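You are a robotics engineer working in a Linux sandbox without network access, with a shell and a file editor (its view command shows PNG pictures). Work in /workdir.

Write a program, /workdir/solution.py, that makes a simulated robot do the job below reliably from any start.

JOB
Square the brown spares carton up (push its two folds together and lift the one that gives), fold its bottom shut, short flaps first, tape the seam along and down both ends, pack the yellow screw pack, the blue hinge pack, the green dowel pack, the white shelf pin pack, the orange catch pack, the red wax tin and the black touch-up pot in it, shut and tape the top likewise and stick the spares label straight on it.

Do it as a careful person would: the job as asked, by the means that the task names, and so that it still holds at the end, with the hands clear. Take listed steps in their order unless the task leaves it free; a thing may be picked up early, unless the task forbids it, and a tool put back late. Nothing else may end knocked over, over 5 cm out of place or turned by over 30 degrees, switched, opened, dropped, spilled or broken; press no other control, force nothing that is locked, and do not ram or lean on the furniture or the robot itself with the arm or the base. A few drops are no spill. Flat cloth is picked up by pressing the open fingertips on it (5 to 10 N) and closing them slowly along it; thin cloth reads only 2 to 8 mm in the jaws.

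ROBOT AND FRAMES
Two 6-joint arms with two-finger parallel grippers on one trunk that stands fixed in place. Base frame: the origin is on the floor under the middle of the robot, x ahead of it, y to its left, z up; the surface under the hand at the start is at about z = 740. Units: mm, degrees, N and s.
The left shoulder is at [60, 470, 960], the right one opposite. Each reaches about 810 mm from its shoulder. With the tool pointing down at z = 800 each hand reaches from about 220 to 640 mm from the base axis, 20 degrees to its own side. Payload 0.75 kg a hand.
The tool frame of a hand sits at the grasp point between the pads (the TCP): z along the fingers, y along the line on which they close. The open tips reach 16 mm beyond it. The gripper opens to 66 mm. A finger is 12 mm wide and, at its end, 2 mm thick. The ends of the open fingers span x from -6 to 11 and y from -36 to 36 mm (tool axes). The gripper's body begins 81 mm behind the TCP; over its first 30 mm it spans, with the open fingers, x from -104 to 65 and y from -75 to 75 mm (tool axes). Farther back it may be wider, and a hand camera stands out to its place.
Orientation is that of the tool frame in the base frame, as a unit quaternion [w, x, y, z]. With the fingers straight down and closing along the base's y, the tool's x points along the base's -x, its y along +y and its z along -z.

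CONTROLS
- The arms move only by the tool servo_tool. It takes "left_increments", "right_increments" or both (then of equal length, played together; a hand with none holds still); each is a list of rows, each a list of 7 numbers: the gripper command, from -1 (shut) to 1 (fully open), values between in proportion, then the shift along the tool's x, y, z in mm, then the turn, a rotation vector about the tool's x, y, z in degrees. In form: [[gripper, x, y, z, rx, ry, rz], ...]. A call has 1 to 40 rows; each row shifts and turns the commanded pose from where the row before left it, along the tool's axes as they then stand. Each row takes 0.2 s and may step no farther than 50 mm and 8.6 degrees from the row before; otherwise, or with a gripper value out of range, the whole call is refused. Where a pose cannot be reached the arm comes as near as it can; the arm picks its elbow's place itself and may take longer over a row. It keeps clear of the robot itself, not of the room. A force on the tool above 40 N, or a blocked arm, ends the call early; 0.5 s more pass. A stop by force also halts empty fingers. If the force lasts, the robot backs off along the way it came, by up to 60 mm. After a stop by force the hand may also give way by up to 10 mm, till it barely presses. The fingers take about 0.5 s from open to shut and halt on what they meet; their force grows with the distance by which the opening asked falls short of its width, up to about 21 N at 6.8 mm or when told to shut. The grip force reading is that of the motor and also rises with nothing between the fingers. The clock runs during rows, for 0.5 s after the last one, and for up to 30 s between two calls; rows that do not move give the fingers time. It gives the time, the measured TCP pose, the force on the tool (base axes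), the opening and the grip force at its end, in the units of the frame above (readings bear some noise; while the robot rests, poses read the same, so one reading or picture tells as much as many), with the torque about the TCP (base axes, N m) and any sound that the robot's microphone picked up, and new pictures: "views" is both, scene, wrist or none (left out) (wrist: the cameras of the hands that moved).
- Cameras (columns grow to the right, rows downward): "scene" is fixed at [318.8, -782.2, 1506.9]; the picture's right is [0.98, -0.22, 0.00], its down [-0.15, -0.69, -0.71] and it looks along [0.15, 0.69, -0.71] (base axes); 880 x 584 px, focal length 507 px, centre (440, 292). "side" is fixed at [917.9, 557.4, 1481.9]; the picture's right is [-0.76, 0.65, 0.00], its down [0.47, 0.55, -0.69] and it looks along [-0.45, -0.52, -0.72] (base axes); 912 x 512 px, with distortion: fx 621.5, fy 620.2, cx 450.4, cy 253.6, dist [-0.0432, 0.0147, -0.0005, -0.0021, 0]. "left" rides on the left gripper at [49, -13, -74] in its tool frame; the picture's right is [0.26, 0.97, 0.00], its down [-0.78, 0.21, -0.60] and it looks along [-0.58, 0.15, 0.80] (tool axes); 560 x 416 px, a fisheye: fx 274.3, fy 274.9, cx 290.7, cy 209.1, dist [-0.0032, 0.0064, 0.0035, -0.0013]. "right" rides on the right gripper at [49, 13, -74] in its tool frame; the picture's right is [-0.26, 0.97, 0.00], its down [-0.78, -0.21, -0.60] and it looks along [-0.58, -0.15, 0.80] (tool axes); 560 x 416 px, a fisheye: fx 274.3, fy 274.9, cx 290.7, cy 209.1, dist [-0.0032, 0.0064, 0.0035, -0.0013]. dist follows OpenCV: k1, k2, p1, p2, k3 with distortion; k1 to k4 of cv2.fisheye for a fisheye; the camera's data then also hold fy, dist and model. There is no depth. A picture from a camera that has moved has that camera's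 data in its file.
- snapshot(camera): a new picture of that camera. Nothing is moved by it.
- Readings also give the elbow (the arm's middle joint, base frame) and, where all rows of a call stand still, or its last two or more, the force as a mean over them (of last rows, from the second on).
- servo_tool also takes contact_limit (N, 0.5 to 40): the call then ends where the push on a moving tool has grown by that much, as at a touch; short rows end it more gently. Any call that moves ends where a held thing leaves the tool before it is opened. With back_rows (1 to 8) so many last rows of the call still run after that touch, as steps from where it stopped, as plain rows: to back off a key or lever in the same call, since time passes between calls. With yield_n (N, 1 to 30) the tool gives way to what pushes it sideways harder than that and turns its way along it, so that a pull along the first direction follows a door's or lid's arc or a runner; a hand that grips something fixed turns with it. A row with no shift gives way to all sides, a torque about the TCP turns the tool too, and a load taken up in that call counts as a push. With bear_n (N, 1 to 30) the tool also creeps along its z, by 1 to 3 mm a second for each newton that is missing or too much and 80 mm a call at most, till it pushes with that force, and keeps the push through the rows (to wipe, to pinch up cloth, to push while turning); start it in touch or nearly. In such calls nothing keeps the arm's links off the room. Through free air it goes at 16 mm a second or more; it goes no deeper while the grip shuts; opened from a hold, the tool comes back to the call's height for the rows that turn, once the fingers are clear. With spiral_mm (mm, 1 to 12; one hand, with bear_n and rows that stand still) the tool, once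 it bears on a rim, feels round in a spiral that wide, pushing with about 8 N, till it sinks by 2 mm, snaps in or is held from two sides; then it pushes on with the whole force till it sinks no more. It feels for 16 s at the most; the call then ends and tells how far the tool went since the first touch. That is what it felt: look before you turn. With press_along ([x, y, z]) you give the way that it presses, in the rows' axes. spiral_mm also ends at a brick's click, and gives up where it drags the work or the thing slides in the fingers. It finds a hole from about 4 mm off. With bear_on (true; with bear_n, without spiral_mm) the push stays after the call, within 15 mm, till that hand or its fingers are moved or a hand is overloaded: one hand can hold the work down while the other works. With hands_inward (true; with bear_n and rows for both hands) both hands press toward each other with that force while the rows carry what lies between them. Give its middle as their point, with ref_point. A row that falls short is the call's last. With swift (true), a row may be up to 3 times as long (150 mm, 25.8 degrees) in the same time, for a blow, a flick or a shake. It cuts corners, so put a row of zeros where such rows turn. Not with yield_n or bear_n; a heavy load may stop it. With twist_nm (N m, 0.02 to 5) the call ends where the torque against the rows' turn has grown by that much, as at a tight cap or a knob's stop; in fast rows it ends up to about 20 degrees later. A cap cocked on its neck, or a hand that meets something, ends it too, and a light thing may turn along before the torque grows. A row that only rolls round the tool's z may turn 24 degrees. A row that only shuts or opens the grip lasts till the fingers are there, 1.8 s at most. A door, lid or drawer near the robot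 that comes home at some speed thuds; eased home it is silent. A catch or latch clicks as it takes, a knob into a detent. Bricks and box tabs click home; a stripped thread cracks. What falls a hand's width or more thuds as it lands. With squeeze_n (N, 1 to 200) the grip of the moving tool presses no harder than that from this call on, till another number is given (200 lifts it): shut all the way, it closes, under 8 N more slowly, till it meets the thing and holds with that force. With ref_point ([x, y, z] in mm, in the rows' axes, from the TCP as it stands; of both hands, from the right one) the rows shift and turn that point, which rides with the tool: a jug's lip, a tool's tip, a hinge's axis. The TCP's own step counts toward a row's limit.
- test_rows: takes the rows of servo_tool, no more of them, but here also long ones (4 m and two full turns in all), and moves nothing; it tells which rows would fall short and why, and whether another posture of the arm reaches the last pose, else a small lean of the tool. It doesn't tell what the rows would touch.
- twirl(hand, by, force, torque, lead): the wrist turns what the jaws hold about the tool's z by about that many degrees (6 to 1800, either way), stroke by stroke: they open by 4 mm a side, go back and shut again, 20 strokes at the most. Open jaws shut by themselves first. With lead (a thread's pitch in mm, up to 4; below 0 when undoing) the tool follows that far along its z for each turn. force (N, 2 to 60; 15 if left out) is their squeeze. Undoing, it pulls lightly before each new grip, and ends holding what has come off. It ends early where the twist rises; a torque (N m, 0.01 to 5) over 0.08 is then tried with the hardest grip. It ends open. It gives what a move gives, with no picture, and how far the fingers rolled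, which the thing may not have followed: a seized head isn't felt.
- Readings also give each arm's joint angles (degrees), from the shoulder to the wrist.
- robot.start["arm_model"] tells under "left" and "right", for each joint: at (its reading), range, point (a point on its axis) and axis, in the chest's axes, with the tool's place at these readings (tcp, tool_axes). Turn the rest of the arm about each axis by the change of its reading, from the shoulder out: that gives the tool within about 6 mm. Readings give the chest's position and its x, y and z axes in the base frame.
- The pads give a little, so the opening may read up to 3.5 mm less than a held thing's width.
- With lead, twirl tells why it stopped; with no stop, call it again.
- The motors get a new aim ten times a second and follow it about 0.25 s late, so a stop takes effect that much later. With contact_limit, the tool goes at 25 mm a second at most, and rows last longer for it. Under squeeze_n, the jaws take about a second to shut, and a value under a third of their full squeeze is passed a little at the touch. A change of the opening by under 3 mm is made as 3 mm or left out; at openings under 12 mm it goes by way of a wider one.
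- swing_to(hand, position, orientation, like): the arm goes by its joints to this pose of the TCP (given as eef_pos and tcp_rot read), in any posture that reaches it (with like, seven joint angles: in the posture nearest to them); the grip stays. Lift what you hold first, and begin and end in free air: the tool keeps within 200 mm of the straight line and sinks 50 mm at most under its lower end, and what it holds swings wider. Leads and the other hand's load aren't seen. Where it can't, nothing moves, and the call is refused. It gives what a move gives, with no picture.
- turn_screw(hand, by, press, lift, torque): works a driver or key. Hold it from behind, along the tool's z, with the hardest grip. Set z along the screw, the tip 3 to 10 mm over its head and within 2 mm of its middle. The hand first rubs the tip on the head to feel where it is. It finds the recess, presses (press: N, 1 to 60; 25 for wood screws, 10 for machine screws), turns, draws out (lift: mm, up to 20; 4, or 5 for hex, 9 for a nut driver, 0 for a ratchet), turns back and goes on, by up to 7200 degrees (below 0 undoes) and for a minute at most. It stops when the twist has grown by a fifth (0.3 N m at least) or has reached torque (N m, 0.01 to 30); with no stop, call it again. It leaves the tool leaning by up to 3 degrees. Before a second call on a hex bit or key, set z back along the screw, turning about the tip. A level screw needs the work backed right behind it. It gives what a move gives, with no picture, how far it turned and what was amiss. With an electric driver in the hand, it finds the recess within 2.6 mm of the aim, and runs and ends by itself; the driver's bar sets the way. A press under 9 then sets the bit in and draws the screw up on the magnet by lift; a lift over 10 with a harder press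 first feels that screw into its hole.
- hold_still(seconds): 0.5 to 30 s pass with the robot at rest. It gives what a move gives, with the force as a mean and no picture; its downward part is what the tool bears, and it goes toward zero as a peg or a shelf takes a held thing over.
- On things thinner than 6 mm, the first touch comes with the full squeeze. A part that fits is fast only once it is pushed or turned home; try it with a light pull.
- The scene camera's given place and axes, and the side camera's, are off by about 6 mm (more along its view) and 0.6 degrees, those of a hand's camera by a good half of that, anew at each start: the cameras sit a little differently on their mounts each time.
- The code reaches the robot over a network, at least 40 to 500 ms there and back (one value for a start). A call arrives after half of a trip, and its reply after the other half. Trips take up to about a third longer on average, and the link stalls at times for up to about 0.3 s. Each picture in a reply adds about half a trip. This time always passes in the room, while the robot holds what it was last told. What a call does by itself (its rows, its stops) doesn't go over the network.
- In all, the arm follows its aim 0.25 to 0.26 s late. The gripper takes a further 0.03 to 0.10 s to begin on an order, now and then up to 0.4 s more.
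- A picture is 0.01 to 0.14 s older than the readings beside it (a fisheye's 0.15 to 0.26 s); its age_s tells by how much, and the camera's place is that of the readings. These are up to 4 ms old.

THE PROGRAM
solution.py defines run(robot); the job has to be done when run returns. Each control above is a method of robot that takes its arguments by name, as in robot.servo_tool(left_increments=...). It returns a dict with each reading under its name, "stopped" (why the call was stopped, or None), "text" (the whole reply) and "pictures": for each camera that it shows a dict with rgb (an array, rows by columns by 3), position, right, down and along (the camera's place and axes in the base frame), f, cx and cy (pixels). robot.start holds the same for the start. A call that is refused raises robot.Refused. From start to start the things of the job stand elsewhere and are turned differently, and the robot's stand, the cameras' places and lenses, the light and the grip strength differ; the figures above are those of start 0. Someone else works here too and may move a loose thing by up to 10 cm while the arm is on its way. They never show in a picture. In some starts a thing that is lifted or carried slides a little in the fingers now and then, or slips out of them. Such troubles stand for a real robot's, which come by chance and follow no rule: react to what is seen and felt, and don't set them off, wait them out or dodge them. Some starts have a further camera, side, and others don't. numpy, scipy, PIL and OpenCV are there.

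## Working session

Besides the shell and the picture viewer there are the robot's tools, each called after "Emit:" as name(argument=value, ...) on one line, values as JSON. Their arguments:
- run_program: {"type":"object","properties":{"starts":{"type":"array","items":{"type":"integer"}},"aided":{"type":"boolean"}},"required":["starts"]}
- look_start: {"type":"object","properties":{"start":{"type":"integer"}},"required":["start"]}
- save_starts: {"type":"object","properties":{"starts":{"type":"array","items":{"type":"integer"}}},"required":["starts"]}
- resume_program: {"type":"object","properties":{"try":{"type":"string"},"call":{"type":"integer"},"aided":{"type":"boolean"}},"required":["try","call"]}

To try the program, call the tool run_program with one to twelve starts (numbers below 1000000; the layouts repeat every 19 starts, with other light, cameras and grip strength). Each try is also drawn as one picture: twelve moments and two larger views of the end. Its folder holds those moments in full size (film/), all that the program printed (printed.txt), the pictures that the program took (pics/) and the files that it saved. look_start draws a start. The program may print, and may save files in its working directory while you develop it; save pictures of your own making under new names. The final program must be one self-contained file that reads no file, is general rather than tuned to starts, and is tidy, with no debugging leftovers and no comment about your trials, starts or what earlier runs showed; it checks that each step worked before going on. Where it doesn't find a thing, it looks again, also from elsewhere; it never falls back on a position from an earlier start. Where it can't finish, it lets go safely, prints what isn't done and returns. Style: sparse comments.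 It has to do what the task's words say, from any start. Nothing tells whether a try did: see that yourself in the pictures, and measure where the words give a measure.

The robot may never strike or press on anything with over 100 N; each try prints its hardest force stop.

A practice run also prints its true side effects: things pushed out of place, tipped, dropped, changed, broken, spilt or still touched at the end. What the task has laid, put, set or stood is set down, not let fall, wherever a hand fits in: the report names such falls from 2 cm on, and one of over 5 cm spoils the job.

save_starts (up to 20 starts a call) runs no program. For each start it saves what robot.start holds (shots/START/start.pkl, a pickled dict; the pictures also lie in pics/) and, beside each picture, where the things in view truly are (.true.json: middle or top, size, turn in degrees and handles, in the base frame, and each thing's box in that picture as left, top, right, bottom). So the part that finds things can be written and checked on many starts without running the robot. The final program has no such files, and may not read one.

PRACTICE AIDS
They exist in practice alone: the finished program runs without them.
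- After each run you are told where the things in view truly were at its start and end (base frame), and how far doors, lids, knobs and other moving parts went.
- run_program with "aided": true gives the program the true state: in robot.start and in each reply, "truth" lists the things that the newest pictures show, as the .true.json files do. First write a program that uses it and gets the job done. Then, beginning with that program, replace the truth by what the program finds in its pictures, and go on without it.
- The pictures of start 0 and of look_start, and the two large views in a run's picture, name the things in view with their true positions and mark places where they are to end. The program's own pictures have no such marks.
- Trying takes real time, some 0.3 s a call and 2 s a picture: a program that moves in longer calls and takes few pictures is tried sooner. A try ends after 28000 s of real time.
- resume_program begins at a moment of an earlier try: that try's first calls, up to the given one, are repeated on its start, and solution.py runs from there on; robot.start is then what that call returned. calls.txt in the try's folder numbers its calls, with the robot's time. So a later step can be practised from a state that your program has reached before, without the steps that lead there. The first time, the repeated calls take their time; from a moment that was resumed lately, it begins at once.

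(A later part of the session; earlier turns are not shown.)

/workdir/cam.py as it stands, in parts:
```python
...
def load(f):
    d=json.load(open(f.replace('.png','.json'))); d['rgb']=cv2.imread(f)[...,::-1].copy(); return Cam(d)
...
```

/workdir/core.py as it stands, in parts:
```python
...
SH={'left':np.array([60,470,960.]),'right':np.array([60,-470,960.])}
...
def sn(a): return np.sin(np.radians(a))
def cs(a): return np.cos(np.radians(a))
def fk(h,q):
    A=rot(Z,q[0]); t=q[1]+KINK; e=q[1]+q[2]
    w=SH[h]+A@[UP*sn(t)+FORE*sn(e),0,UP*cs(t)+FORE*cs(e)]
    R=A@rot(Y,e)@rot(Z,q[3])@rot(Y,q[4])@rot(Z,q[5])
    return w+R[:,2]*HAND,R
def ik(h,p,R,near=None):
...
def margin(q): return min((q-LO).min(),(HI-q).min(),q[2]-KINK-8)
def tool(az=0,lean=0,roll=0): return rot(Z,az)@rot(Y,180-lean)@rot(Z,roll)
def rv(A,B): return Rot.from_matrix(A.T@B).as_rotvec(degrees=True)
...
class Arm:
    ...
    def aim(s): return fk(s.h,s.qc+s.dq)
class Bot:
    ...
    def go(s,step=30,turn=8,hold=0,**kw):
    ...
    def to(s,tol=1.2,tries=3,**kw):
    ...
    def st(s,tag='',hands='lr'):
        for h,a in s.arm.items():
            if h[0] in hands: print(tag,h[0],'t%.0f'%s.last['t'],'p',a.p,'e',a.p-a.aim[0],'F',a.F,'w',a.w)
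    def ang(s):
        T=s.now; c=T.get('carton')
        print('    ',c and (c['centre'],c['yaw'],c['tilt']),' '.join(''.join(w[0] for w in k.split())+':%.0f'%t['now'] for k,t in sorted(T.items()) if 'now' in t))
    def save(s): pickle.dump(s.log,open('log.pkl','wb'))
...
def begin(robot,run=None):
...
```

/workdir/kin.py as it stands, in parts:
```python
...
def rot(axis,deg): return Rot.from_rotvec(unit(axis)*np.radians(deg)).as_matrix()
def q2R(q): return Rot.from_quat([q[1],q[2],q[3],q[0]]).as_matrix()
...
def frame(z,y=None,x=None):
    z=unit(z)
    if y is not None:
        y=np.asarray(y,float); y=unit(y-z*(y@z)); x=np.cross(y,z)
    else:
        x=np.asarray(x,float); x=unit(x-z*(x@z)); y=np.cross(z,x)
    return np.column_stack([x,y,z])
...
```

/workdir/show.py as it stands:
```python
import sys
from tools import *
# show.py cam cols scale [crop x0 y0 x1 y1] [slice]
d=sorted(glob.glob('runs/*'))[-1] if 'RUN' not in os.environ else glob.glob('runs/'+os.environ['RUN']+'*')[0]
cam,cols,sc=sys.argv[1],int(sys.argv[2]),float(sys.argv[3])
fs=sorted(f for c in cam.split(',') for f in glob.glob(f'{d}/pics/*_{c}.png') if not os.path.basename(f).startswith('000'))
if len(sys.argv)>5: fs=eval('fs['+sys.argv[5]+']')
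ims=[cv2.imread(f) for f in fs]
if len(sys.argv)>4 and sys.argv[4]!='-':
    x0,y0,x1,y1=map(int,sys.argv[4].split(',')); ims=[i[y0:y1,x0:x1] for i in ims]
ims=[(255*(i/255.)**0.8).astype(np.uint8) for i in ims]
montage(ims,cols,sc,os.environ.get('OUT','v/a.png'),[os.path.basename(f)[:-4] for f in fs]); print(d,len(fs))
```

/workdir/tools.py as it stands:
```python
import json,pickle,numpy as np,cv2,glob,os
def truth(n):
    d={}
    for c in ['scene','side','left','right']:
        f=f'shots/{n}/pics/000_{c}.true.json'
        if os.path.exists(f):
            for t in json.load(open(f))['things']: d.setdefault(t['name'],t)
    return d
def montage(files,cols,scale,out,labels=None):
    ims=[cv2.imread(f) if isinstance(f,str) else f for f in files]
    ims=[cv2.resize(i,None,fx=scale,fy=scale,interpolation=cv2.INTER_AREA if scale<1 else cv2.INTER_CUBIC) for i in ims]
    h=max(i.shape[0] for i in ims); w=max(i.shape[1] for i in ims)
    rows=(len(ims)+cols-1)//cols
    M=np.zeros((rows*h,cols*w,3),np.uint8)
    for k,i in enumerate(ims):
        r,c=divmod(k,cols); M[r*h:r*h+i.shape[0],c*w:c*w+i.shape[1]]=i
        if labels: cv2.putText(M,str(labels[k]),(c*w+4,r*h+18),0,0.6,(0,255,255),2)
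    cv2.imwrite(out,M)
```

View /workdir/v/a.png

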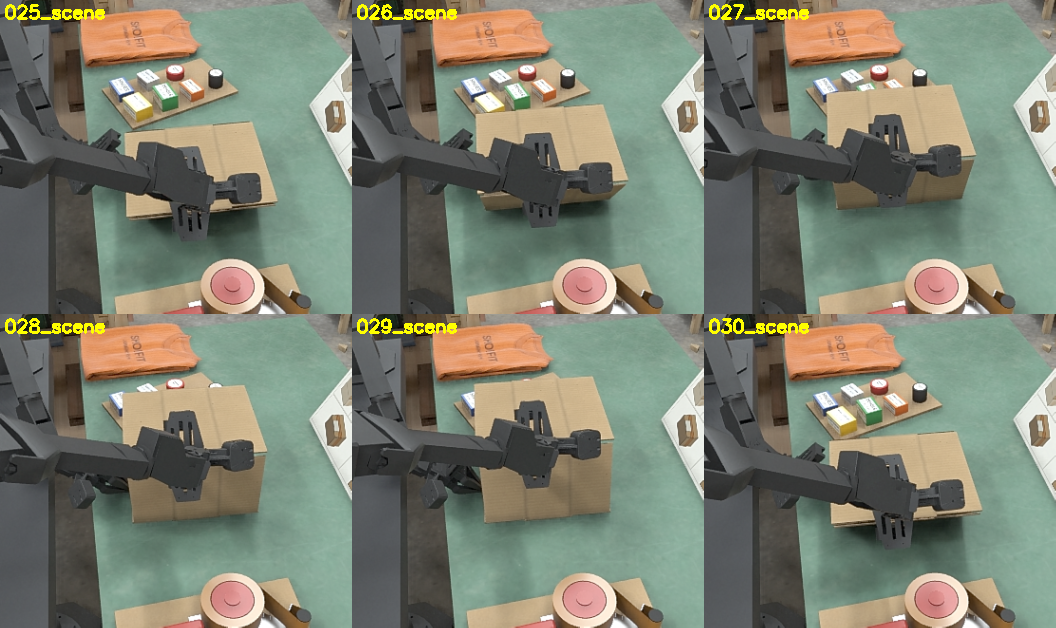

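```bash
cd /workdir; cat > solution.py <<'E'
import sys; sys.path.insert(0,'/workdir')
from core import *
def run(robot):
    b=begin(robot,'019')
    u=rot(Z,-95)@X; v=np.cross(Z,u); c=np.array([478,16,740.])
    def Rr(s,z,lean,dv=-30):
        R=frame(-Z*cs(lean)-u*sn(lean),x=-v); return (c+u*s+Z*z+v*dv-R@[0,-33,16],R,1)
    def arc(th,r=160):
        return Rr(120+r*cs(th)+3.5*sn(th),3.5+r*sn(th)-3.5*cs(th),min(14+th*0.6,50+th*0.1))
    def back(a,lo):
        b.go(right=[arc(k) for k in range(a,lo-1,-5)],step=8,hold=2,views='scene'); print('back to',lo,end=''); b.ang()
    back(100,20)
    b.go(right=[arc(k) for k in range(25,106,10)],step=10,hold=2); robot.hold_still(seconds=15); print('held'); back(100,40)
    b.go(right=[arc(k) for k in range(45,126,10)],step=10,hold=2,views='scene'); b.ang(); b.st(); back(120,80); back(75,50)
    b.go(right=[arc(k) for k in range(55,146,10)],step=10,hold=2,views='scene'); b.ang(); b.st(); back(140,90); back(85,60)
    b.save()
E
```

```text
(no output)
```

Emit:
resume_program(try="runs/019_start0", call=26, aided=true)

```text
start 0: the program ran to its end; ended at 132 s after 10 calls; force stops 0; side effects: sp carton front bottom is still touched; picture: runs/020_start0/film.png
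truly, at the start (base frame, mm): brown spares carton middle [405.0, 20.0, 742.0], turned -95.0 degrees; yellow screw pack middle [386.0, 237.0, 766.0], turned -67.0 degrees; brown spares carton inside top [361.0, 23.0, 828.0], turned -95.0 degrees; blue hinge pack middle [354.0, 331.0, 762.0], turned -74.0 degrees; green dowel pack middle [462.0, 262.0, 769.0], turned -76.0 degrees; white shelf pin pack middle [430.0, 357.0, 764.0], turned -65.0 degrees; orange catch pack middle [538.0, 287.0, 763.0], turned -69.0 degrees; red wax tin middle [511.0, 384.0, 761.0], turned -71.0 degrees; black touch-up pot middle [612.0, 317.0, 769.0], turned -71.0 degrees; spares label middle [436.0, -502.0, 824.0], turned -90.0 degrees; brown spares carton back bottom flap middle [297.0, -141.0, 752.0], turned to 0.0 degrees (shut 90.0, open 0.0); brown spares carton back wall middle [390.0, -150.0, 752.0], turned to 178.0 degrees (shut 90.0, open 0.0); brown spares carton front bottom flap middle [312.0, 28.0, 742.0], turned to 0.0 degrees (shut 90.0, open 0.0); brown spares carton right bottom flap middle [297.0, -177.0, 745.0], turned to -0.0 degrees (shut 90.0, open 0.0); brown spares carton left bottom flap middle [319.0, 62.0, 749.0], turned to 0.0 degrees (shut 90.0, open 0.0); brown spares carton right wall middle [387.0, -185.0, 745.0], turned to 2.0 degrees (shut 90.0, open 0.0)
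truly, at the end (base frame, mm): brown spares carton middle [489.0, 32.0, 742.0], turned -91.0 degrees; yellow screw pack middle [386.0, 238.0, 766.0], turned -68.0 degrees; brown spares carton inside top [444.0, 33.0, 829.0], turned -91.0 degrees; blue hinge pack middle [354.0, 331.0, 762.0], turned -75.0 degrees; green dowel pack middle [462.0, 262.0, 769.0], turned -77.0 degrees; white shelf pin pack middle [430.0, 357.0, 764.0], turned -66.0 degrees; orange catch pack middle [538.0, 287.0, 763.0], turned -70.0 degrees; red wax tin middle [511.0, 384.0, 761.0], turned -72.0 degrees; black touch-up pot middle [612.0, 317.0, 769.0], turned -72.0 degrees; spares label middle [436.0, -502.0, 824.0], turned -90.0 degrees; brown spares carton front bottom flap middle [395.0, 34.0, 742.0], turned to -0.0 degrees (shut 90.0, open 0.0); brown spares carton right bottom flap middle [396.0, -95.0, 828.0], turned to -0.0 degrees (shut 90.0, open 0.0); brown spares carton right wall middle [486.0, -98.0, 828.0], turned to 84.9 degrees (shut 90.0, open 0.0); brown spares carton left bottom flap middle [402.0, 147.0, 828.0], turned to 1.3 degrees (shut 90.0, open 0.0); brown spares carton back bottom flap middle [395.0, 19.0, 915.0], turned to -0.4 degrees (shut 90.0, open 0.0); brown spares carton right top flap middle [576.0, -100.0, 828.0], turned to -0.0 degrees (shut 90.0, open 0.0)
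truly, parts that move: brown spares carton back bottom flap turns from 90 (shut) to 0 (open) degrees: 0 at the start, -0.4 to 0.1 on the way, -0.4 at the end; brown spares carton back wall turns from 90 (shut) to 0 (open) degrees: 178 at the start, 45 to 178 on the way, 93.8 at the end; brown spares carton front bottom flap turns from 90 (shut) to 0 (open) degrees: 0 at the start, 0 to 0.8 on the way, -0 at the end; brown spares carton right bottom flap turns from 90 (shut) to 0 (open) degrees: -0 at the start, -0 to -0 on the way, -0 at the end; brown spares carton left bottom flap turns from 90 (shut) to 0 (open) degrees: 0 at the start, -0.2 to 1.3 on the way, 1.3 at the end; brown spares carton right wall turns from 90 (shut) to 0 (open) degrees: 2 at the start, 2 to 135 on the way, 84.9 at the end; brown spares carton left wall turns from 90 (shut) to 0 (open) degrees: 2 at the start, 2 to 2 on the way, 2 at the end; brown spares carton right top flap turns from 90 (shut) to 0 (open) degrees: -0 at the start, -0 to -0 on the way, -0 at the end
back to 20     ([478.0, 16.0, 742.0], -95.0, 0) bbf:0 bw:152 fbf:-0 lbf:-0 rbf:-0 rw:28
held
back to 40     ([478.0, 16.0, 742.0], -95.0, 0) bbf:0 bw:133 fbf:-0 lbf:-0 rbf:-0 rw:47
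     ([478.0, 16.0, 742.0], -95.0, 0) bbf:0 bw:56 fbf:-0 rbf:-0 rtf:-0 rw:124
 l t106 p [336.1   7.2 755.8] e [11.5 -1.4 15.2] F [-2.8  4.1 14.1] w 0.0
 r t106 p [446.5 -14.6 915.4] e [ 1.  -3.3  2.2] F [-8.3 -7.5  3.1] w 65.9
back to 80     ([478.0, 16.0, 742.0], -95.0, 0) bbf:0 bw:99 fbf:-0 lbf:-0 rbf:-0 rw:81
back to 50     ([478.0, 16.0, 742.0], -95.0, 0) bbf:0 bw:118 fbf:-0 lbf:-0 rbf:-0 rw:62
     ([489.0, 32.0, 742.0], -91.0, 0) bbf:-0 bw:45 fbf:-0 rbf:-0 rtf:-0 rw:135
 l t122 p [344.1  11.1 755.8] e [19.5  2.5 15.2] F [ 0.9  3.7 13.2] w 0.0
 r t122 p [459.2  20.7 895. ] e [10.3 -6.7 20.1] F [-11.9 -16.2  14.8] w 64.2
back to 90     ([489.0, 32.0, 742.0], -91.0, 0) bbf:-0 bw:94 fbf:-0 lbf:1 rbf:-0 rw:86
back to 60     ([489.0, 32.0, 742.0], -91.0, 0) bbf:-0 fbf:-0 lbf:1 rbf:-0 rtf:-0 rw:85
```

```bash
cd /workdir
cat > chk.py <<'E'
from core import *
def hand(h,c,Rc,t,n0,w0,half,flip=1):
    sg=1 if h=='left' else -1
    z=Rc@[sg*cs(t),sn(t),0]; x=flip*Rc@[-sg*sn(t),cs(t),0]; R=frame(z,x=x)
    return c+Rc@[-sg*half,n0,w0]-R[:,2]*16,R
if __name__=='__main__':
  R0=rot(Z,-90)
  for h in HANDS:
    for flip in (1,-1):
        print(h,flip); q=None
        for c,a,t in (([480,20,828],0,25),([450,0,915],30,25),([400,-30,915],60,25),([370,-30,878],90,25)):
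            q=ik(h,*hand(h,np.array(c),rot(Y,a)@R0,t,0,44,120,flip),q); print('   ',q,round(margin(q)))
  for sense in (1,-1):
   for h in HANDS:
    for flip in (1,-1):
        print('turn2',sense,h,flip); q=None; out=[]
        for a,z,t in ((0,878,45),(45,915,25),(90,915,0),(135,915,-25),(180,790,-50)):
            q=ik(h,*hand(h,np.array([390,-30,z]),rot(Y,90+sense*a)@R0,t,0,0,120,flip),q); out.append(q.round())
        print('   ',*out)
E
python chk.py
```

```text
left 1
    [ -22.2   40.6  116.9 -135.    73.7 -105.7] 29
    [ -24.9   21.   116.2 -119.6   50.2 -154.8] 20
    [ -29.    20.5  112.5 -102.8   45.  -197.6] -23
    [ -27.5   29.3  108.8  -92.1   53.5 -227.4] -52
left -1
    [ -22.2   40.6  116.9 -135.    73.7   74.3] 29
    [ -24.9   21.   116.2 -119.6   50.2   25.2] 49
    [ -29.    20.5  112.5 -102.8   45.   -17.6] 50
    [-27.5  29.3 108.8 -92.1  53.5 -47.4] 41
right 1
    [ 28.   41.9 112.9 140.2  70.2 105.8] 28
    [ 24.9  21.  116.2 119.6  50.2 154.8] 20
    [ 20.5  17.  118.5  98.1  51.5 195.8] -21
    [ 19.4  26.4 114.7  87.9  58.8 223.9] -49
right -1
    [ 28.   41.9 112.9 140.2  70.2 -74.2] 28
    [ 24.9  21.  116.2 119.6  50.2 -25.2] 49
    [ 20.5  17.  118.5  98.1  51.5  15.8] 53
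    [ 19.4  26.4 114.7  87.9  58.8  43.9] 44
turn2 1 left 1
    [-35.  22. 107. -62.  41. 101.] [-25.  33.  99. -81.  73.  82.] [ -26.   34.  116. -113.   77.   63.] [ -35.   19.  127. -128.   47.   20.] [-36.  32. 106. -67.  34. -71.]
turn2 1 left -1
    [-35.  22. 107. -62.  41. -79.] [-25.  33.  99. -81.  73. -98.] [ -26.   34.  116. -113.   77. -117.] [ -35.   19.  127. -128.   47. -160.] [ -36.   32.  106.  -67.   34. -251.]
turn2 1 right 1
    [  27.   17.  114.   63.   45. -109.] [ 18.  30. 105.  77.  78. -86.] [ 18.  32. 121. 106.  82. -64.] [ 25.  15. 133. 120.  53. -19.] [ 29.  29. 114.  69.  37.  61.]
turn2 1 right -1
    [ 27.  17. 114.  63.  45.  71.] [ 18.  30. 105.  77.  78.  94.] [ 18.  32. 121. 106.  82. 116.] [ 25.  15. 133. 120.  53. 161.] [ 29.  29. 114.  69.  37. 241.]
turn2 -1 left 1
    [-35.  22. 107. -62.  41. 101.] [ -35.   19.  127. -128.   47.  200.] [ -26.   34.  116. -113.   77.  243.] [-25.  33.  99. -81.  73. 262.] [-36.  32. 106. -67.  34. 289.]
turn2 -1 left -1
    [-35.  22. 107. -62.  41. -79.] [ -35.   19.  127. -128.   47.   20.] [ -26.   34.  116. -113.   77.   63.] [-25.  33.  99. -81.  73.  82.] [-36.  32. 106. -67.  34. 109.]
turn2 -1 right 1
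    [  27.   17.  114.   63.   45. -109.] [  25.   15.  133.  120.   53. -199.] [  18.   32.  121.  106.   82. -244.] [  18.   30.  105.   77.   78. -266.] [  29.   29.  114.   69.   37. -299.]
turn2 -1 right -1
    [ 27.  17. 114.  63.  45.  71.] [ 25.  15. 133. 120.  53. -19.] [ 18.  32. 121. 106.  82. -64.] [ 18.  30. 105.  77.  78. -86.] [  29.   29.  114.   69.   37. -119.]
```

```bash
cd /workdir; tail -2 runs/020_start0/calls.txt; cat > solution.py <<'E'
import sys; sys.path.insert(0,'/workdir')
from core import *
from chk import hand
def run(robot):
    b=begin(robot,'020')
    R0=rot(Z,-91); c0=np.array([489,25,828.])
    def both(c,Rc,t,half,w0=44,g=1): return {h:(*hand(h,np.array(c,float),Rc,t,0,w0,half,-1),g) for h in HANDS}
    def path(L): return {h:[w[h] for w in L] for h in HANDS}
    w=both(c0,R0,25,150)
    b.go(left=[(b.L.aim[0]+[-10,0,25],),([300,120,900],),(w['left'][0]+[-30,0,60],w['left'][1],1)],right=[(b.R.aim[0]+[0,-30,30],),(w['right'][0]+[0,-20,40],w['right'][1])])
    b.to(**both(c0,R0,25,140),hold=2,views='scene'); b.st(); b.ang()
    b.go(**both(c0,R0,25,112),step=4,hold=2,views='scene'); b.st(); b.ang()
    R1=rot(Z,-90)
    b.go(**path([both(c0+[0,0,30],R0,25,112),both([450,0,915],rot(Y,30)@R1,25,112),both([400,-30,920],rot(Y,60)@R1,25,112)]),step=12,turn=4,hold=2,views='scene'); b.st(); b.ang()
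    b.go(**path([both([380,-30,900],rot(Y,90)@R1,25,112),both([380,-30,874],rot(Y,90)@R1,25,112)]),step=6,turn=4,hold=2,views='scene'); b.st(); b.ang()
    b.go(**both([380,-30,876],rot(Y,90)@R1,25,150),step=6,hold=2,views='scene'); b.st(); b.ang()
    b.save()
E
```

```text
35 128.0 s servo_tool
36 131.9 s servo_tool
```

Emit:
resume_program(try="runs/020_start0", call=36, aided=true)

```text
start 0: the program ran to its end; ended at 161 s after 10 calls; force stops 0; side effects: none; picture: runs/021_start0/film.png
truly, at the start (base frame, mm): brown spares carton middle [405.0, 20.0, 742.0], turned -95.0 degrees; yellow screw pack middle [386.0, 237.0, 766.0], turned -67.0 degrees; brown spares carton inside top [361.0, 23.0, 828.0], turned -95.0 degrees; blue hinge pack middle [354.0, 331.0, 762.0], turned -74.0 degrees; green dowel pack middle [462.0, 262.0, 769.0], turned -76.0 degrees; white shelf pin pack middle [430.0, 357.0, 764.0], turned -65.0 degrees; orange catch pack middle [538.0, 287.0, 763.0], turned -69.0 degrees; red wax tin middle [511.0, 384.0, 761.0], turned -71.0 degrees; black touch-up pot middle [612.0, 317.0, 769.0], turned -71.0 degrees; spares label middle [436.0, -502.0, 824.0], turned -90.0 degrees; brown spares carton back bottom flap middle [297.0, -141.0, 752.0], turned to 0.0 degrees (shut 90.0, open 0.0); brown spares carton back wall middle [390.0, -150.0, 752.0], turned to 178.0 degrees (shut 90.0, open 0.0); brown spares carton front bottom flap middle [312.0, 28.0, 742.0], turned to 0.0 degrees (shut 90.0, open 0.0); brown spares carton right bottom flap middle [297.0, -177.0, 745.0], turned to -0.0 degrees (shut 90.0, open 0.0); brown spares carton left bottom flap middle [319.0, 62.0, 749.0], turned to 0.0 degrees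 (shut 90.0, open 0.0); brown spares carton right wall middle [387.0, -185.0, 745.0], turned to 2.0 degrees (shut 90.0, open 0.0)
truly, at the end (base frame, mm): brown spares carton middle [630.0, 52.0, 742.0], turned -98.0 degrees; yellow screw pack middle [386.0, 238.0, 766.0], turned -68.0 degrees; brown spares carton inside top [586.0, 58.0, 828.0], turned -98.0 degrees; blue hinge pack middle [354.0, 331.0, 762.0], turned -75.0 degrees; green dowel pack middle [462.0, 262.0, 769.0], turned -77.0 degrees; white shelf pin pack middle [430.0, 357.0, 764.0], turned -66.0 degrees; orange catch pack middle [538.0, 287.0, 763.0], turned -70.0 degrees; red wax tin middle [511.0, 384.0, 761.0], turned -72.0 degrees; black touch-up pot middle [612.0, 317.0, 769.0], turned -72.0 degrees; spares label middle [436.0, -502.0, 824.0], turned -90.0 degrees; brown spares carton left bottom flap middle [554.0, 163.0, 826.0], turned to -0.3 degrees (shut 90.0, open 0.0); brown spares carton right bottom flap middle [522.0, -78.0, 825.0], turned to 0.9 degrees (shut 90.0, open 0.0); brown spares carton back bottom flap middle [531.0, 20.0, 908.0], turned to 1.4 degrees (shut 90.0, open 0.0); brown spares carton front bottom flap middle [537.0, 64.0, 742.0], turned to 0.9 degrees (shut 90.0, open 0.0); red carton tape gun middle [440.0, -364.0, 778.0], turned 2.0 degrees; brown spares carton right wall middle [611.0, -91.0, 825.0], turned to 74.7 degrees (shut 90.0, open 0.0)
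truly, parts that move: brown spares carton back bottom flap turns from 90 (shut) to 0 (open) degrees: 0 at the start, -0.4 to 1.6 on the way, 1.4 at the end; brown spares carton back wall turns from 90 (shut) to 0 (open) degrees: 178 at the start, 45 to 178 on the way, 105.3 at the end; brown spares carton front bottom flap turns from 90 (shut) to 0 (open) degrees: 0 at the start, 0 to 0.9 on the way, 0.9 at the end; brown spares carton right bottom flap turns from 90 (shut) to 0 (open) degrees: -0 at the start, -0 to 0.9 on the way, 0.9 at the end; brown spares carton left bottom flap turns from 90 (shut) to 0 (open) degrees: 0 at the start, -0.3 to 1.3 on the way, -0.3 at the end; brown spares carton right wall turns from 90 (shut) to 0 (open) degrees: 2 at the start, 2 to 135 on the way, 74.7 at the end; brown spares carton right top flap turns from 90 (shut) to 0 (open) degrees: -0 at the start, -0 to -0 on the way, -0 at the end; brown spares carton left wall turns from 90 (shut) to 0 (open) degrees: 80.8 at the start, 73.9 to 80.8 on the way, 73.9 at the end
 l t145 p [487.8 181.3 872.9] e [6.9 8.6 4.6] F [-2.2  2.3  4.2] w 65.9
 r t145 p [ 479.4 -128.4  873.2] e [ 3.4 -1.   6.7] F [-5.9 -4.7  6.3] w 65.9
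     ([560.0, 33.0, 742.0], -121.0, 0) bbf:2 bw:106 lbf:1 rbf:-0 rtf:-0 rw:74
 l t148 p [504.  181.1 871.6] e [19.6 29.5 -0.4] F [-7.  11.8  4.6] w 65.9
 r t148 p [ 498.2 -124.1  874.3] e [ 18.2 -22.8   2.3] F [ -7.4 -12.8   5.1] w 65.9
     ([583.0, 37.0, 743.0], -119.0, 1) bw:106 lbf:1 lw:74 rbf:-0 rtf:-0 rw:74
 l t154 p [437.6 103.1 938.7] e [ 2.8  6.6 -9.2] F [-2.9  2.1 -4.4] w 65.9
 r t154 p [ 433.5 -152.6  943.2] e [-1.2  3.9 -4.7] F [ 6.4  3.9 -4.5] w 65.9
     ([630.0, 52.0, 742.0], -98.0, 0) bbf:1 bw:105 fbf:1 lbf:-0 rbf:1 rw:75
 l t158 p [425.  100.2 880.3] e [ 1.   3.7 -0.4] F [-7.   3.1  3.4] w 65.9
 r t158 p [ 420.6 -153.4  882.9] e [-3.4  3.1  2.2] F [-5.9 -1.3  3.6] w 65.9
     ([630.0, 52.0, 742.0], -98.0, 0) bbf:1 bw:105 fbf:1 lbf:-0 rbf:1 rw:75
 l t161 p [425.8 136.9 875.9] e [ 1.8  2.4 -6.8] F [ 8.4 -4.4 -5.5] w 65.9
 r t161 p [ 422.9 -189.5  879.8] e [-1.1  5.  -3. ] F [ 8.1  3.2 -5.1] w 65.9
     ([630.0, 52.0, 742.0], -98.0, 0) bbf:1 fbf:1 lbf:-0 rbf:1 rw:75
```

```bash
cd /workdir; sed -i 's|b.go(left=\[(b.L.aim\[0\]+\[-10,0,25\],),(\[300,120,900\],),|b.go(left=[(b.L.aim[0]+[-10,0,25],),([290,30,860],),([280,40,990],),([330,230,1000],w["left"][1]),|' solution.py; cat solution.py | sed -n 9,11p
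```

```text
    w=both(c0,R0,25,150)
    b.go(left=[(b.L.aim[0]+[-10,0,25],),([290,30,860],),([280,40,990],),([330,230,1000],w["left"][1]),(w['left'][0]+[-30,0,60],w['left'][1],1)],right=[(b.R.aim[0]+[0,-30,30],),(w['right'][0]+[0,-20,40],w['right'][1])])
    b.to(**both(c0,R0,25,140),hold=2,views='scene'); b.st(); b.ang()
```

Emit:
resume_program(try="runs/020_start0", call=36, aided=true)

```text
start 0: the program ran to its end; ended at 163 s after 10 calls; force stops 0; side effects: none; picture: runs/022_start0/film.png
truly, at the start (base frame, mm): brown spares carton middle [405.0, 20.0, 742.0], turned -95.0 degrees; yellow screw pack middle [386.0, 237.0, 766.0], turned -67.0 degrees; brown spares carton inside top [361.0, 23.0, 828.0], turned -95.0 degrees; blue hinge pack middle [354.0, 331.0, 762.0], turned -74.0 degrees; green dowel pack middle [462.0, 262.0, 769.0], turned -76.0 degrees; white shelf pin pack middle [430.0, 357.0, 764.0], turned -65.0 degrees; orange catch pack middle [538.0, 287.0, 763.0], turned -69.0 degrees; red wax tin middle [511.0, 384.0, 761.0], turned -71.0 degrees; black touch-up pot middle [612.0, 317.0, 769.0], turned -71.0 degrees; spares label middle [436.0, -502.0, 824.0], turned -90.0 degrees; brown spares carton back bottom flap middle [297.0, -141.0, 752.0], turned to 0.0 degrees (shut 90.0, open 0.0); brown spares carton back wall middle [390.0, -150.0, 752.0], turned to 178.0 degrees (shut 90.0, open 0.0); brown spares carton front bottom flap middle [312.0, 28.0, 742.0], turned to 0.0 degrees (shut 90.0, open 0.0); brown spares carton right bottom flap middle [297.0, -177.0, 745.0], turned to -0.0 degrees (shut 90.0, open 0.0); brown spares carton left bottom flap middle [319.0, 62.0, 749.0], turned to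 0.0 degrees (shut 90.0, open 0.0); brown spares carton right wall middle [387.0, -185.0, 745.0], turned to 2.0 degrees (shut 90.0, open 0.0)
truly, at the end (base frame, mm): brown spares carton middle [355.0, 31.0, 742.0], turned -90.0 degrees; yellow screw pack middle [386.0, 238.0, 766.0], turned -68.0 degrees; blue hinge pack middle [354.0, 331.0, 762.0], turned -75.0 degrees; green dowel pack middle [462.0, 262.0, 769.0], turned -77.0 degrees; white shelf pin pack middle [430.0, 357.0, 764.0], turned -66.0 degrees; orange catch pack middle [538.0, 287.0, 763.0], turned -70.0 degrees; red wax tin middle [511.0, 384.0, 761.0], turned -72.0 degrees; black touch-up pot middle [612.0, 317.0, 769.0], turned -72.0 degrees; spares label middle [436.0, -502.0, 824.0], turned -90.0 degrees; brown spares carton left top flap middle [444.0, 119.0, 822.0], turned to 0.5 degrees (shut 90.0, open 0.0); brown spares carton right top flap middle [446.0, -124.0, 821.0], turned to 0.5 degrees (shut 90.0, open 0.0); brown spares carton left wall middle [354.0, 118.0, 822.0], turned to 65.9 degrees (shut 90.0, open 0.0); brown spares carton right wall middle [356.0, -125.0, 821.0], turned to 65.9 degrees (shut 90.0, open 0.0); brown spares carton back top flap middle [449.0, -37.0, 901.0], turned to 0.0 degrees (shut 90.0, open 0.0); brown spares carton back wall middle [355.0, -38.0, 901.0], turned to 114.1 degrees (shut 90.0, open 0.0); brown spares carton front top flap middle [448.0, 32.0, 743.0], turned to 1.2 degrees (shut 90.0, open 0.0)
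truly, parts that move: brown spares carton back bottom flap turns from 90 (shut) to 0 (open) degrees: 0 at the start, -0.4 to 0 on the way, -0.4 at the end; brown spares carton back wall turns from 90 (shut) to 0 (open) degrees: 178 at the start, 114.1 to 178 on the way, 114.1 at the end; brown spares carton front bottom flap turns from 90 (shut) to 0 (open) degrees: 0 at the start, 0 to 0 on the way, -0 at the end; brown spares carton right bottom flap turns from 90 (shut) to 0 (open) degrees: -0 at the start, -0 to -0 on the way, -0 at the end; brown spares carton left bottom flap turns from 90 (shut) to 0 (open) degrees: 0 at the start, 0 to 1.3 on the way, 1.3 at the end; brown spares carton right wall turns from 90 (shut) to 0 (open) degrees: 2 at the start, 2 to 89.6 on the way, 65.9 at the end; brown spares carton right top flap turns from 90 (shut) to 0 (open) degrees: -0 at the start, -0 to 0.5 on the way, 0.5 at the end; brown spares carton left wall turns from 90 (shut) to 0 (open) degrees: 84.9 at the start, 55 to 89.7 on the way, 65.9 at the end
 l t147 p [485.4 178.1 872.5] e [ 3.7  3.8 -1.5] F [ 1.1 -0.5 -0.9] w 65.9
 r t147 p [ 480.3 -129.3  872.6] e [0.7 0.  0.6] F [-3.9 -2.6  5.4] w 65.9
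     ([489.0, 32.0, 742.0], -91.0, 0) lbf:1 ltf:0 lw:85 rbf:-0 rtf:-0 rw:85
 l t150 p [496.8 169.9 872.9] e [12.4 18.3  0.9] F [-6.8  8.6  5.1] w 65.9
 r t150 p [ 491.8 -114.8  874.1] e [ 11.8 -13.4   2.1] F [ -7.8 -10.2   6.2] w 65.9
     ([500.0, 26.0, 742.0], -91.0, 0) lbf:1 ltf:0 lw:90 rbf:-0 rtf:-0 rw:90
 l t155 p [440.3 105.5 937.6] e [  5.6   9.  -10.3] F [-3.1  3.9 -4.2] w 65.9
 r t155 p [ 436.9 -157.3  940.8] e [ 2.2 -0.8 -7.1] F [ 5.9  2.1 -5.5] w 65.9
     ([380.0, 4.0, 775.0], -84.0, 16) btf:0 bw:118 ltf:0 lw:62 rtf:0 rw:62
 l t160 p [429.7  99.1 885.2] e [5.7 2.6 4.4] F [1.2 0.4 3.7] w 65.9
 r t160 p [ 421.6 -156.5  882.8] e [-2.4  0.   2.1] F [-5.  -2.6  2.9] w 65.9
     ([353.0, 11.0, 772.0], -90.0, 15) btf:0 bw:125 ltf:0 lw:55 rtf:0 rw:55
 l t162 p [427.  137.  877.2] e [ 3.   2.5 -5.6] F [ 8.8 -4.3 -5.5] w 65.9
 r t162 p [ 422.4 -189.9  878.5] e [-1.6  4.6 -4.2] F [ 8.8  3.  -5.4] w 65.9
     ([355.0, 31.0, 742.0], -90.0, 0) btf:0 bw:114 ftf:1 ltf:0 lw:66 rtf:0 rw:66
```

```bash
cd /workdir; python show.py scene 3 0.95 200,60,570,400
```

```text
runs/022_start0 6
```

View /workdir/v/a.png

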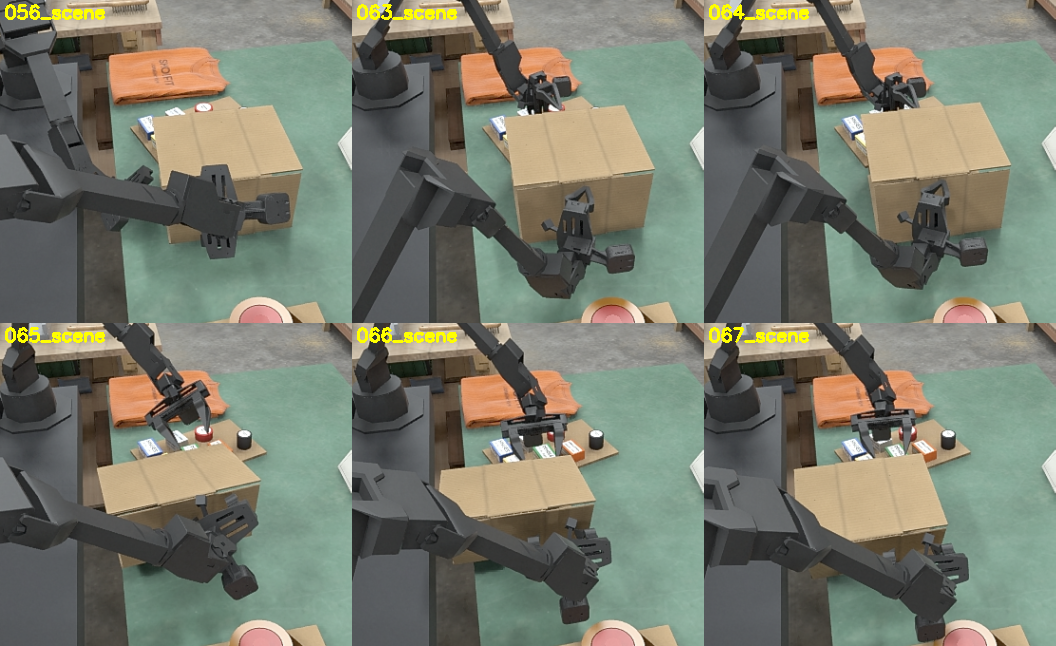

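```bash
cd /workdir; cat > an4.py <<'E'
import pickle
from core import *
np.set_printoptions(precision=3,suppress=True,linewidth=220)
def jac(h,q):
    p,R=fk(h,q); J=np.zeros((6,6))
    for j in range(6):
        d=np.zeros(6); d[j]=1e-3; p2,R2=fk(h,q+d); J[:3,j]=(p2-p)/np.radians(1e-3)/1000; J[3:,j]=R@rv(R,R2)/1e-3
    return J
if __name__=='__main__':
 D={}
 for run in ['013_start0','013_start4']:
  start,out=pickle.load(open(f'runs/{run}/cal.pkl','rb'))
  for h in SH: D[run,h]=[(x[1],x[3]) for x in out if x[0]==h]
 for run in ['011_start0']:
  L=pickle.load(open(f'runs/012_start0/log.pkl','rb'))
  for h in SH: D[run,h]=[(x[0],x[1][h]) for x in L[:9] if not x[0]['stopped']]
 for (run,h),o in D.items():
    T=[];E=[]
    for r,c in o:
        q=ik(h,np.array(r[h+'_eef_pos']),q2R(r[h+'_tcp_rot'])); qc=ik(h,*c)
        T.append(jac(h,q).T@np.r_[r.get(h+'_mean force',r[h+'_contact_force']),r[h+'_ft_torque']]); E.append(q-qc)
    T=np.array(T);E=np.array(E); print(run,h)
    k=[np.polyfit(T[:,j],E[:,j],1) for j in range(6)]
    print('  deg/Nm',np.array(k)[:,0],'off',np.array(k)[:,1],'res',np.array([np.std(E[:,j]-np.polyval(k[j],T[:,j])) for j in range(6)]),'Tabs',np.percentile(np.abs(T),80,axis=0))
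E
python an4.py
```

```text
013_start0 left
  deg/Nm [ 0.129 -0.072  0.118  0.232  0.009  1.933] off [-0.142  0.107 -0.027  0.326  0.154 -0.261] res [0.214 0.626 0.362 0.473 0.328 0.374] Tabs [0.63  1.215 3.633 0.257 2.646 0.13 ]
013_start0 right
  deg/Nm [ 0.099 -0.231  0.165  0.932 -0.012  1.699] off [ 0.071 -0.227  0.468  0.415 -0.175 -0.062] res [0.29  0.526 0.488 0.53  0.346 0.488] Tabs [0.509 1.608 3.818 0.38  2.655 0.151]
013_start4 left
  deg/Nm [ 0.204 -0.026  0.077  0.015  0.069  2.276] off [-0.122  0.255 -0.28   0.376  0.332 -0.182] res [0.284 0.567 0.34  0.486 0.27  0.338] Tabs [0.589 1.049 3.273 0.288 2.485 0.142]
013_start4 right
  deg/Nm [ 0.231 -0.155  0.118  0.434  0.018  2.845] off [ 0.05  -0.21   0.381  0.266 -0.092  0.003] res [0.266 0.505 0.479 0.558 0.331 0.477] Tabs [0.597 1.631 3.886 0.316 2.789 0.117]
011_start0 left
  deg/Nm [ 0.754 -0.058  0.298  1.043  0.089  0.307] off [-0.015 -0.21  -0.815  0.33   0.386 -0.114] res [0.155 0.137 0.128 0.138 0.273 0.211] Tabs [1.706 1.141 4.244 0.497 2.652 0.061]
011_start0 right
  deg/Nm [0.806 0.339 0.237 0.636 0.109 0.337] off [ 0.245 -0.038  0.214  0.785  0.107 -0.603] res [0.229 0.494 0.263 0.24  0.195 0.487] Tabs [3.779 2.042 4.622 1.733 1.648 0.117]
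```

```bash
cd /workdir; cat > an5.py <<'E'
from an4 import *
D={}
for run in ['013_start0','013_start4']:
  start,out=pickle.load(open(f'runs/{run}/cal.pkl','rb'))
  for h in SH: D[run,h]=[(x[1],x[3]) for x in out if x[0]==h]
for (run,h),o in D.items():
    A=[];B=[];E=[]
    for r,c in o:
        q=ik(h,np.array(r[h+'_eef_pos']),q2R(r[h+'_tcp_rot'])); qc=ik(h,*c); J=jac(h,q)
        A.append(J[:3].T@r.get(h+'_mean force',r[h+'_contact_force'])); B.append(J[3:].T@r[h+'_ft_torque']); E.append(q-qc)
    A,B,E=map(np.array,(A,B,E)); print(run,h)
    for j in range(6):
        M=np.c_[A[:,j],B[:,j],np.ones(len(A))]; x=np.linalg.lstsq(M,E[:,j],rcond=None)[0]; print('  ',j,x,'res %.2f of %.2f'%(np.std(E[:,j]-M@x),E[:,j].std()),'A %.2f B %.2f'%(A[:,j].std(),B[:,j].std()))
    if h=='right': break
r=o[3][0]; print(r['text'][:1500])
E
python an5.py
```

```text
013_start0 left
   0 [ 0.133  0.32  -0.141] res 0.21 of 0.22 A 0.47 B 0.11
   1 [-0.071 -0.041  0.107] res 0.63 of 0.63 A 0.96 B 0.10
   2 [ 0.122  0.487 -0.03 ] res 0.36 of 0.52 A 3.16 B 0.10
   3 [0.108 1.446 0.318] res 0.46 of 0.48 A 0.18 B 0.07
   4 [0.025 1.235 0.152] res 0.31 of 0.33 A 2.15 B 0.10
   5 [ 7.152e+09  1.744e+00 -2.636e-01] res 0.37 of 0.42 A 0.00 B 0.10
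013_start0 right
   0 [0.095 0.346 0.066] res 0.29 of 0.29 A 0.49 B 0.11
   1 [-0.186  1.259 -0.216] res 0.50 of 0.58 A 1.06 B 0.12
   2 [ 0.152 -0.628  0.461] res 0.48 of 0.72 A 3.23 B 0.12
   3 [1.068 0.313 0.408] res 0.53 of 0.59 A 0.23 B 0.08
   4 [ 0.015  1.597 -0.152] res 0.29 of 0.35 A 2.12 B 0.12
   5 [ 7.838e+09  1.682e+00 -6.258e-02] res 0.48 of 0.53 A 0.00 B 0.12
t: 20.4
left_eef_pos: [248.2, 558.9, 1095.3]
left_tcp_rot: [-0.001, -0.174, 0.985, -0.01]
left_contact_force: [1.5, 0.3, -0.9]
left_mean force: [1.47, 0.43, -1.11]
left_ft_torque: [0.04, 0.05, 0.06]
left_width: 65.9
left_grip_force: 0.0
left_joint angles: [-26.3, -27.9, 0.0, 109.8, 1.1, 98.5, -6.2]
left_elbow: [-18.0, 431.1, 1253.0]
right_eef_pos: [544.5, -292.3, 966.6]
right_tcp_rot: [-0.053, 0.862, 0.501, -0.062]
right_contact_force: [-18.3, -5.9, -4.0]
right_mean force: [-17.36, -5.74, -4.27]
right_ft_torque: [-0.03, -0.16, -0.03]
right_width: 65.9
right_grip_force: 0.0
right_joint angles: [18.4, 41.9, 0.0, 44.2, 4.6, 102.0, 138.6]
right_elbow: [292.1, -393.0, 1143.0]
right joints allow a turn about the tool's z of: [30.0, -310.0]
chest position: [0.0, -0.0, 960.1]
chest axes: [[1.0, 0.0, 0.0], [0.0, 1.0, 0.0], [0.0, 0.0, 1.0]]
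```

```bash
cd /workdir; cat > solution.py <<'E'
import sys; sys.path.insert(0,'/workdir')
from core import *
def run(robot):
    b=begin(robot); D=[]
    for az,lean,roll in ((25,20,0),(-20,35,0),(70,35,0),(25,40,90)):
        R=tool(az,lean,roll); p=np.array([590,-190,740.])-R[:,2]*16
        b.go(right=[(p+[0,0,120],R,-1),(p+[0,0,10],R)],hold=2)
        for d in ([0,0,-10],[0,0,-20],[0,0,-26],[10,0,-24],[-10,0,-24],[0,12,-24],[0,-12,-24],[0,0,-8]):
            r=b.go(right=(p+d,),step=5,hold=3)
            if not r['stopped']: D.append((b.R.q.copy(),b.R.qc.copy(),b.R.F,r['right_ft_torque']))
        b.go(right=(p+[0,0,120],))
    pickle.dump(D,open('D.pkl','wb'))
E
```

```text
(no output)
```

Emit:
run_program(starts=[0], aided=true)

```text
start 0: the program ran to its end; ended at 96 s after 40 calls; force stops 12, the hardest at 42 N; side effects: none; picture: runs/023_start0/film.png
truly, at the start (base frame, mm): brown spares carton middle [405.0, 20.0, 742.0], turned -95.0 degrees; yellow screw pack middle [386.0, 237.0, 766.0], turned -67.0 degrees; brown spares carton inside top [361.0, 23.0, 828.0], turned -95.0 degrees; blue hinge pack middle [354.0, 331.0, 762.0], turned -74.0 degrees; green dowel pack middle [462.0, 262.0, 769.0], turned -76.0 degrees; white shelf pin pack middle [430.0, 357.0, 764.0], turned -65.0 degrees; orange catch pack middle [538.0, 287.0, 763.0], turned -69.0 degrees; red wax tin middle [511.0, 384.0, 761.0], turned -71.0 degrees; black touch-up pot middle [612.0, 317.0, 769.0], turned -71.0 degrees; spares label middle [436.0, -502.0, 824.0], turned -90.0 degrees; brown spares carton back bottom flap middle [297.0, -141.0, 752.0], turned to 0.0 degrees (shut 90.0, open 0.0); brown spares carton back wall middle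 [390.0, -150.0, 752.0], turned to 178.0 degrees (shut 90.0, open 0.0); brown spares carton front bottom flap middle [312.0, 28.0, 742.0], turned to 0.0 degrees (shut 90.0, open 0.0); brown spares carton right bottom flap middle [297.0, -177.0, 745.0], turned to -0.0 degrees (shut 90.0, open 0.0); brown spares carton left bottom flap middle [319.0, 62.0, 749.0], turned to 0.0 degrees (shut 90.0, open 0.0); brown spares carton right wall middle [387.0, -185.0, 745.0], turned to 2.0 degrees (shut 90.0, open 0.0)
truly, at the end (base frame, mm): brown spares carton middle [405.0, 20.0, 742.0], turned -95.0 degrees; yellow screw pack middle [386.0, 237.0, 766.0], turned -67.0 degrees; brown spares carton inside top [361.0, 23.0, 828.0], turned -95.0 degrees; blue hinge pack middle [354.0, 331.0, 762.0], turned -74.0 degrees; green dowel pack middle [462.0, 262.0, 769.0], turned -76.0 degrees; white shelf pin pack middle [430.0, 357.0, 764.0], turned -65.0 degrees; orange catch pack middle [538.0, 287.0, 763.0], turned -69.0 degrees; red wax tin middle [511.0, 384.0, 761.0], turned -71.0 degrees; black touch-up pot middle [612.0, 317.0, 769.0], turned -71.0 degrees; spares label middle [436.0, -502.0, 824.0], turned -90.0 degrees; brown spares carton back top flap middle [484.0, -158.0, 752.0], turned to 0.0 degrees (shut 90.0, open 0.0); red carton tape gun middle [438.0, -363.0, 778.0], turned 2.0 degrees; brown spares carton back wall middle [390.0, -150.0, 752.0], turned to 178.0 degrees (shut 90.0, open 0.0); brown spares carton right wall middle [387.0, -185.0, 745.0], turned to 2.0 degrees (shut 90.0, open 0.0); brown spares carton front top flap middle [498.0, 11.0, 742.0], turned to 0.0 degrees (shut 90.0, open 0.0); brown spares carton left top flap middle [498.0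, 47.0, 749.0], turned to 0.0 degrees (shut 90.0, open 0.0)
truly, parts that move: brown spares carton back bottom flap turns from 90 (shut) to 0 (open) degrees: 0 at the start, 0 to 0 on the way, 0 at the end; brown spares carton back wall turns from 90 (shut) to 0 (open) degrees: 178 at the start, 178 to 178 on the way, 178 at the end; brown spares carton front bottom flap turns from 90 (shut) to 0 (open) degrees: 0 at the start, 0 to 0 on the way, 0 at the end; brown spares carton right bottom flap turns from 90 (shut) to 0 (open) degrees: -0 at the start, -0 to -0 on the way, -0 at the end; brown spares carton left bottom flap turns from 90 (shut) to 0 (open) degrees: 0 at the start, 0 to 0 on the way, 0 at the end; brown spares carton right wall turns from 90 (shut) to 0 (open) degrees: 2 at the start, 2 to 2 on the way, 2 at the end; brown spares carton back top flap turns from 90 (shut) to 0 (open) degrees: 0 at the start, 0 to 0 on the way, 0 at the end; brown spares carton front top flap turns from 90 (shut) to 0 (open) degrees: 0 at the start, 0 to 0 on the way, 0 at the end
STOP stopped in row 3 (right hand): the force on the tool passed its limit at 40 N (the readings are from
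STOP stopped in row 6 (right hand): the force on the tool passed its limit at 41 N (the readings are from
STOP stopped in row 5 (right hand): the force on the tool passed its limit at 41 N (the readings are from
STOP stopped in row 3 (right hand): the force on the tool passed its limit at 40 N (the readings are from
STOP stopped in row 7 (right hand): the force on the tool passed its limit at 40 N (the readings are from
STOP stopped in row 6 (right hand): the force on the tool passed its limit at 41 N (the readings are from
STOP stopped in row 5 (right hand): the force on the tool passed its limit at 40 N (the readings are from
STOP stopped in row 3 (right hand): the force on the tool passed its limit at 40 N (the readings are from
STOP stopped in row 7 (right hand): the force on the tool passed its limit at 41 N (the readings are from
STOP stopped in row 6 (right hand): the force on the tool passed its limit at 40 N (the readings are from
STOP stopped in row 5 (right hand): the force on the tool passed its limit at 42 N (the readings are from
STOP stopped in row 3 (right hand): the force on the tool passed its limit at 40 N (the readings are from
UNREACH right [ 580.7 -194.3  726.3] [  27.1   49.9   90.7 -118.6    5.   218.2]
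UNREACH right [ 590.7 -194.3  728.3] [ 26.5  50.6  88.2 -90.1   4.1 189.2]
UNREACH right [ 570.7 -194.3  728.3] [  27.7   48.5   93.3 -129.2    6.1  229.3]
UNREACH right [ 580.7 -182.3  728.3] [ 28.4  50.3  89.  -95.    5.4 195.6]
UNREACH right [ 580.7 -206.3  728.3] [  25.7   48.9   92.4 -138.8    4.9  237.4]
UNREACH right [ 580.7 -194.3  744.3] [ 27.1  47.2  91.5 -87.7   4.5 187.3]
UNREACH right [ 580.7 -194.3  872.3] [ 27.1  43.7  92.4 -43.6   5.5 143.1]
```

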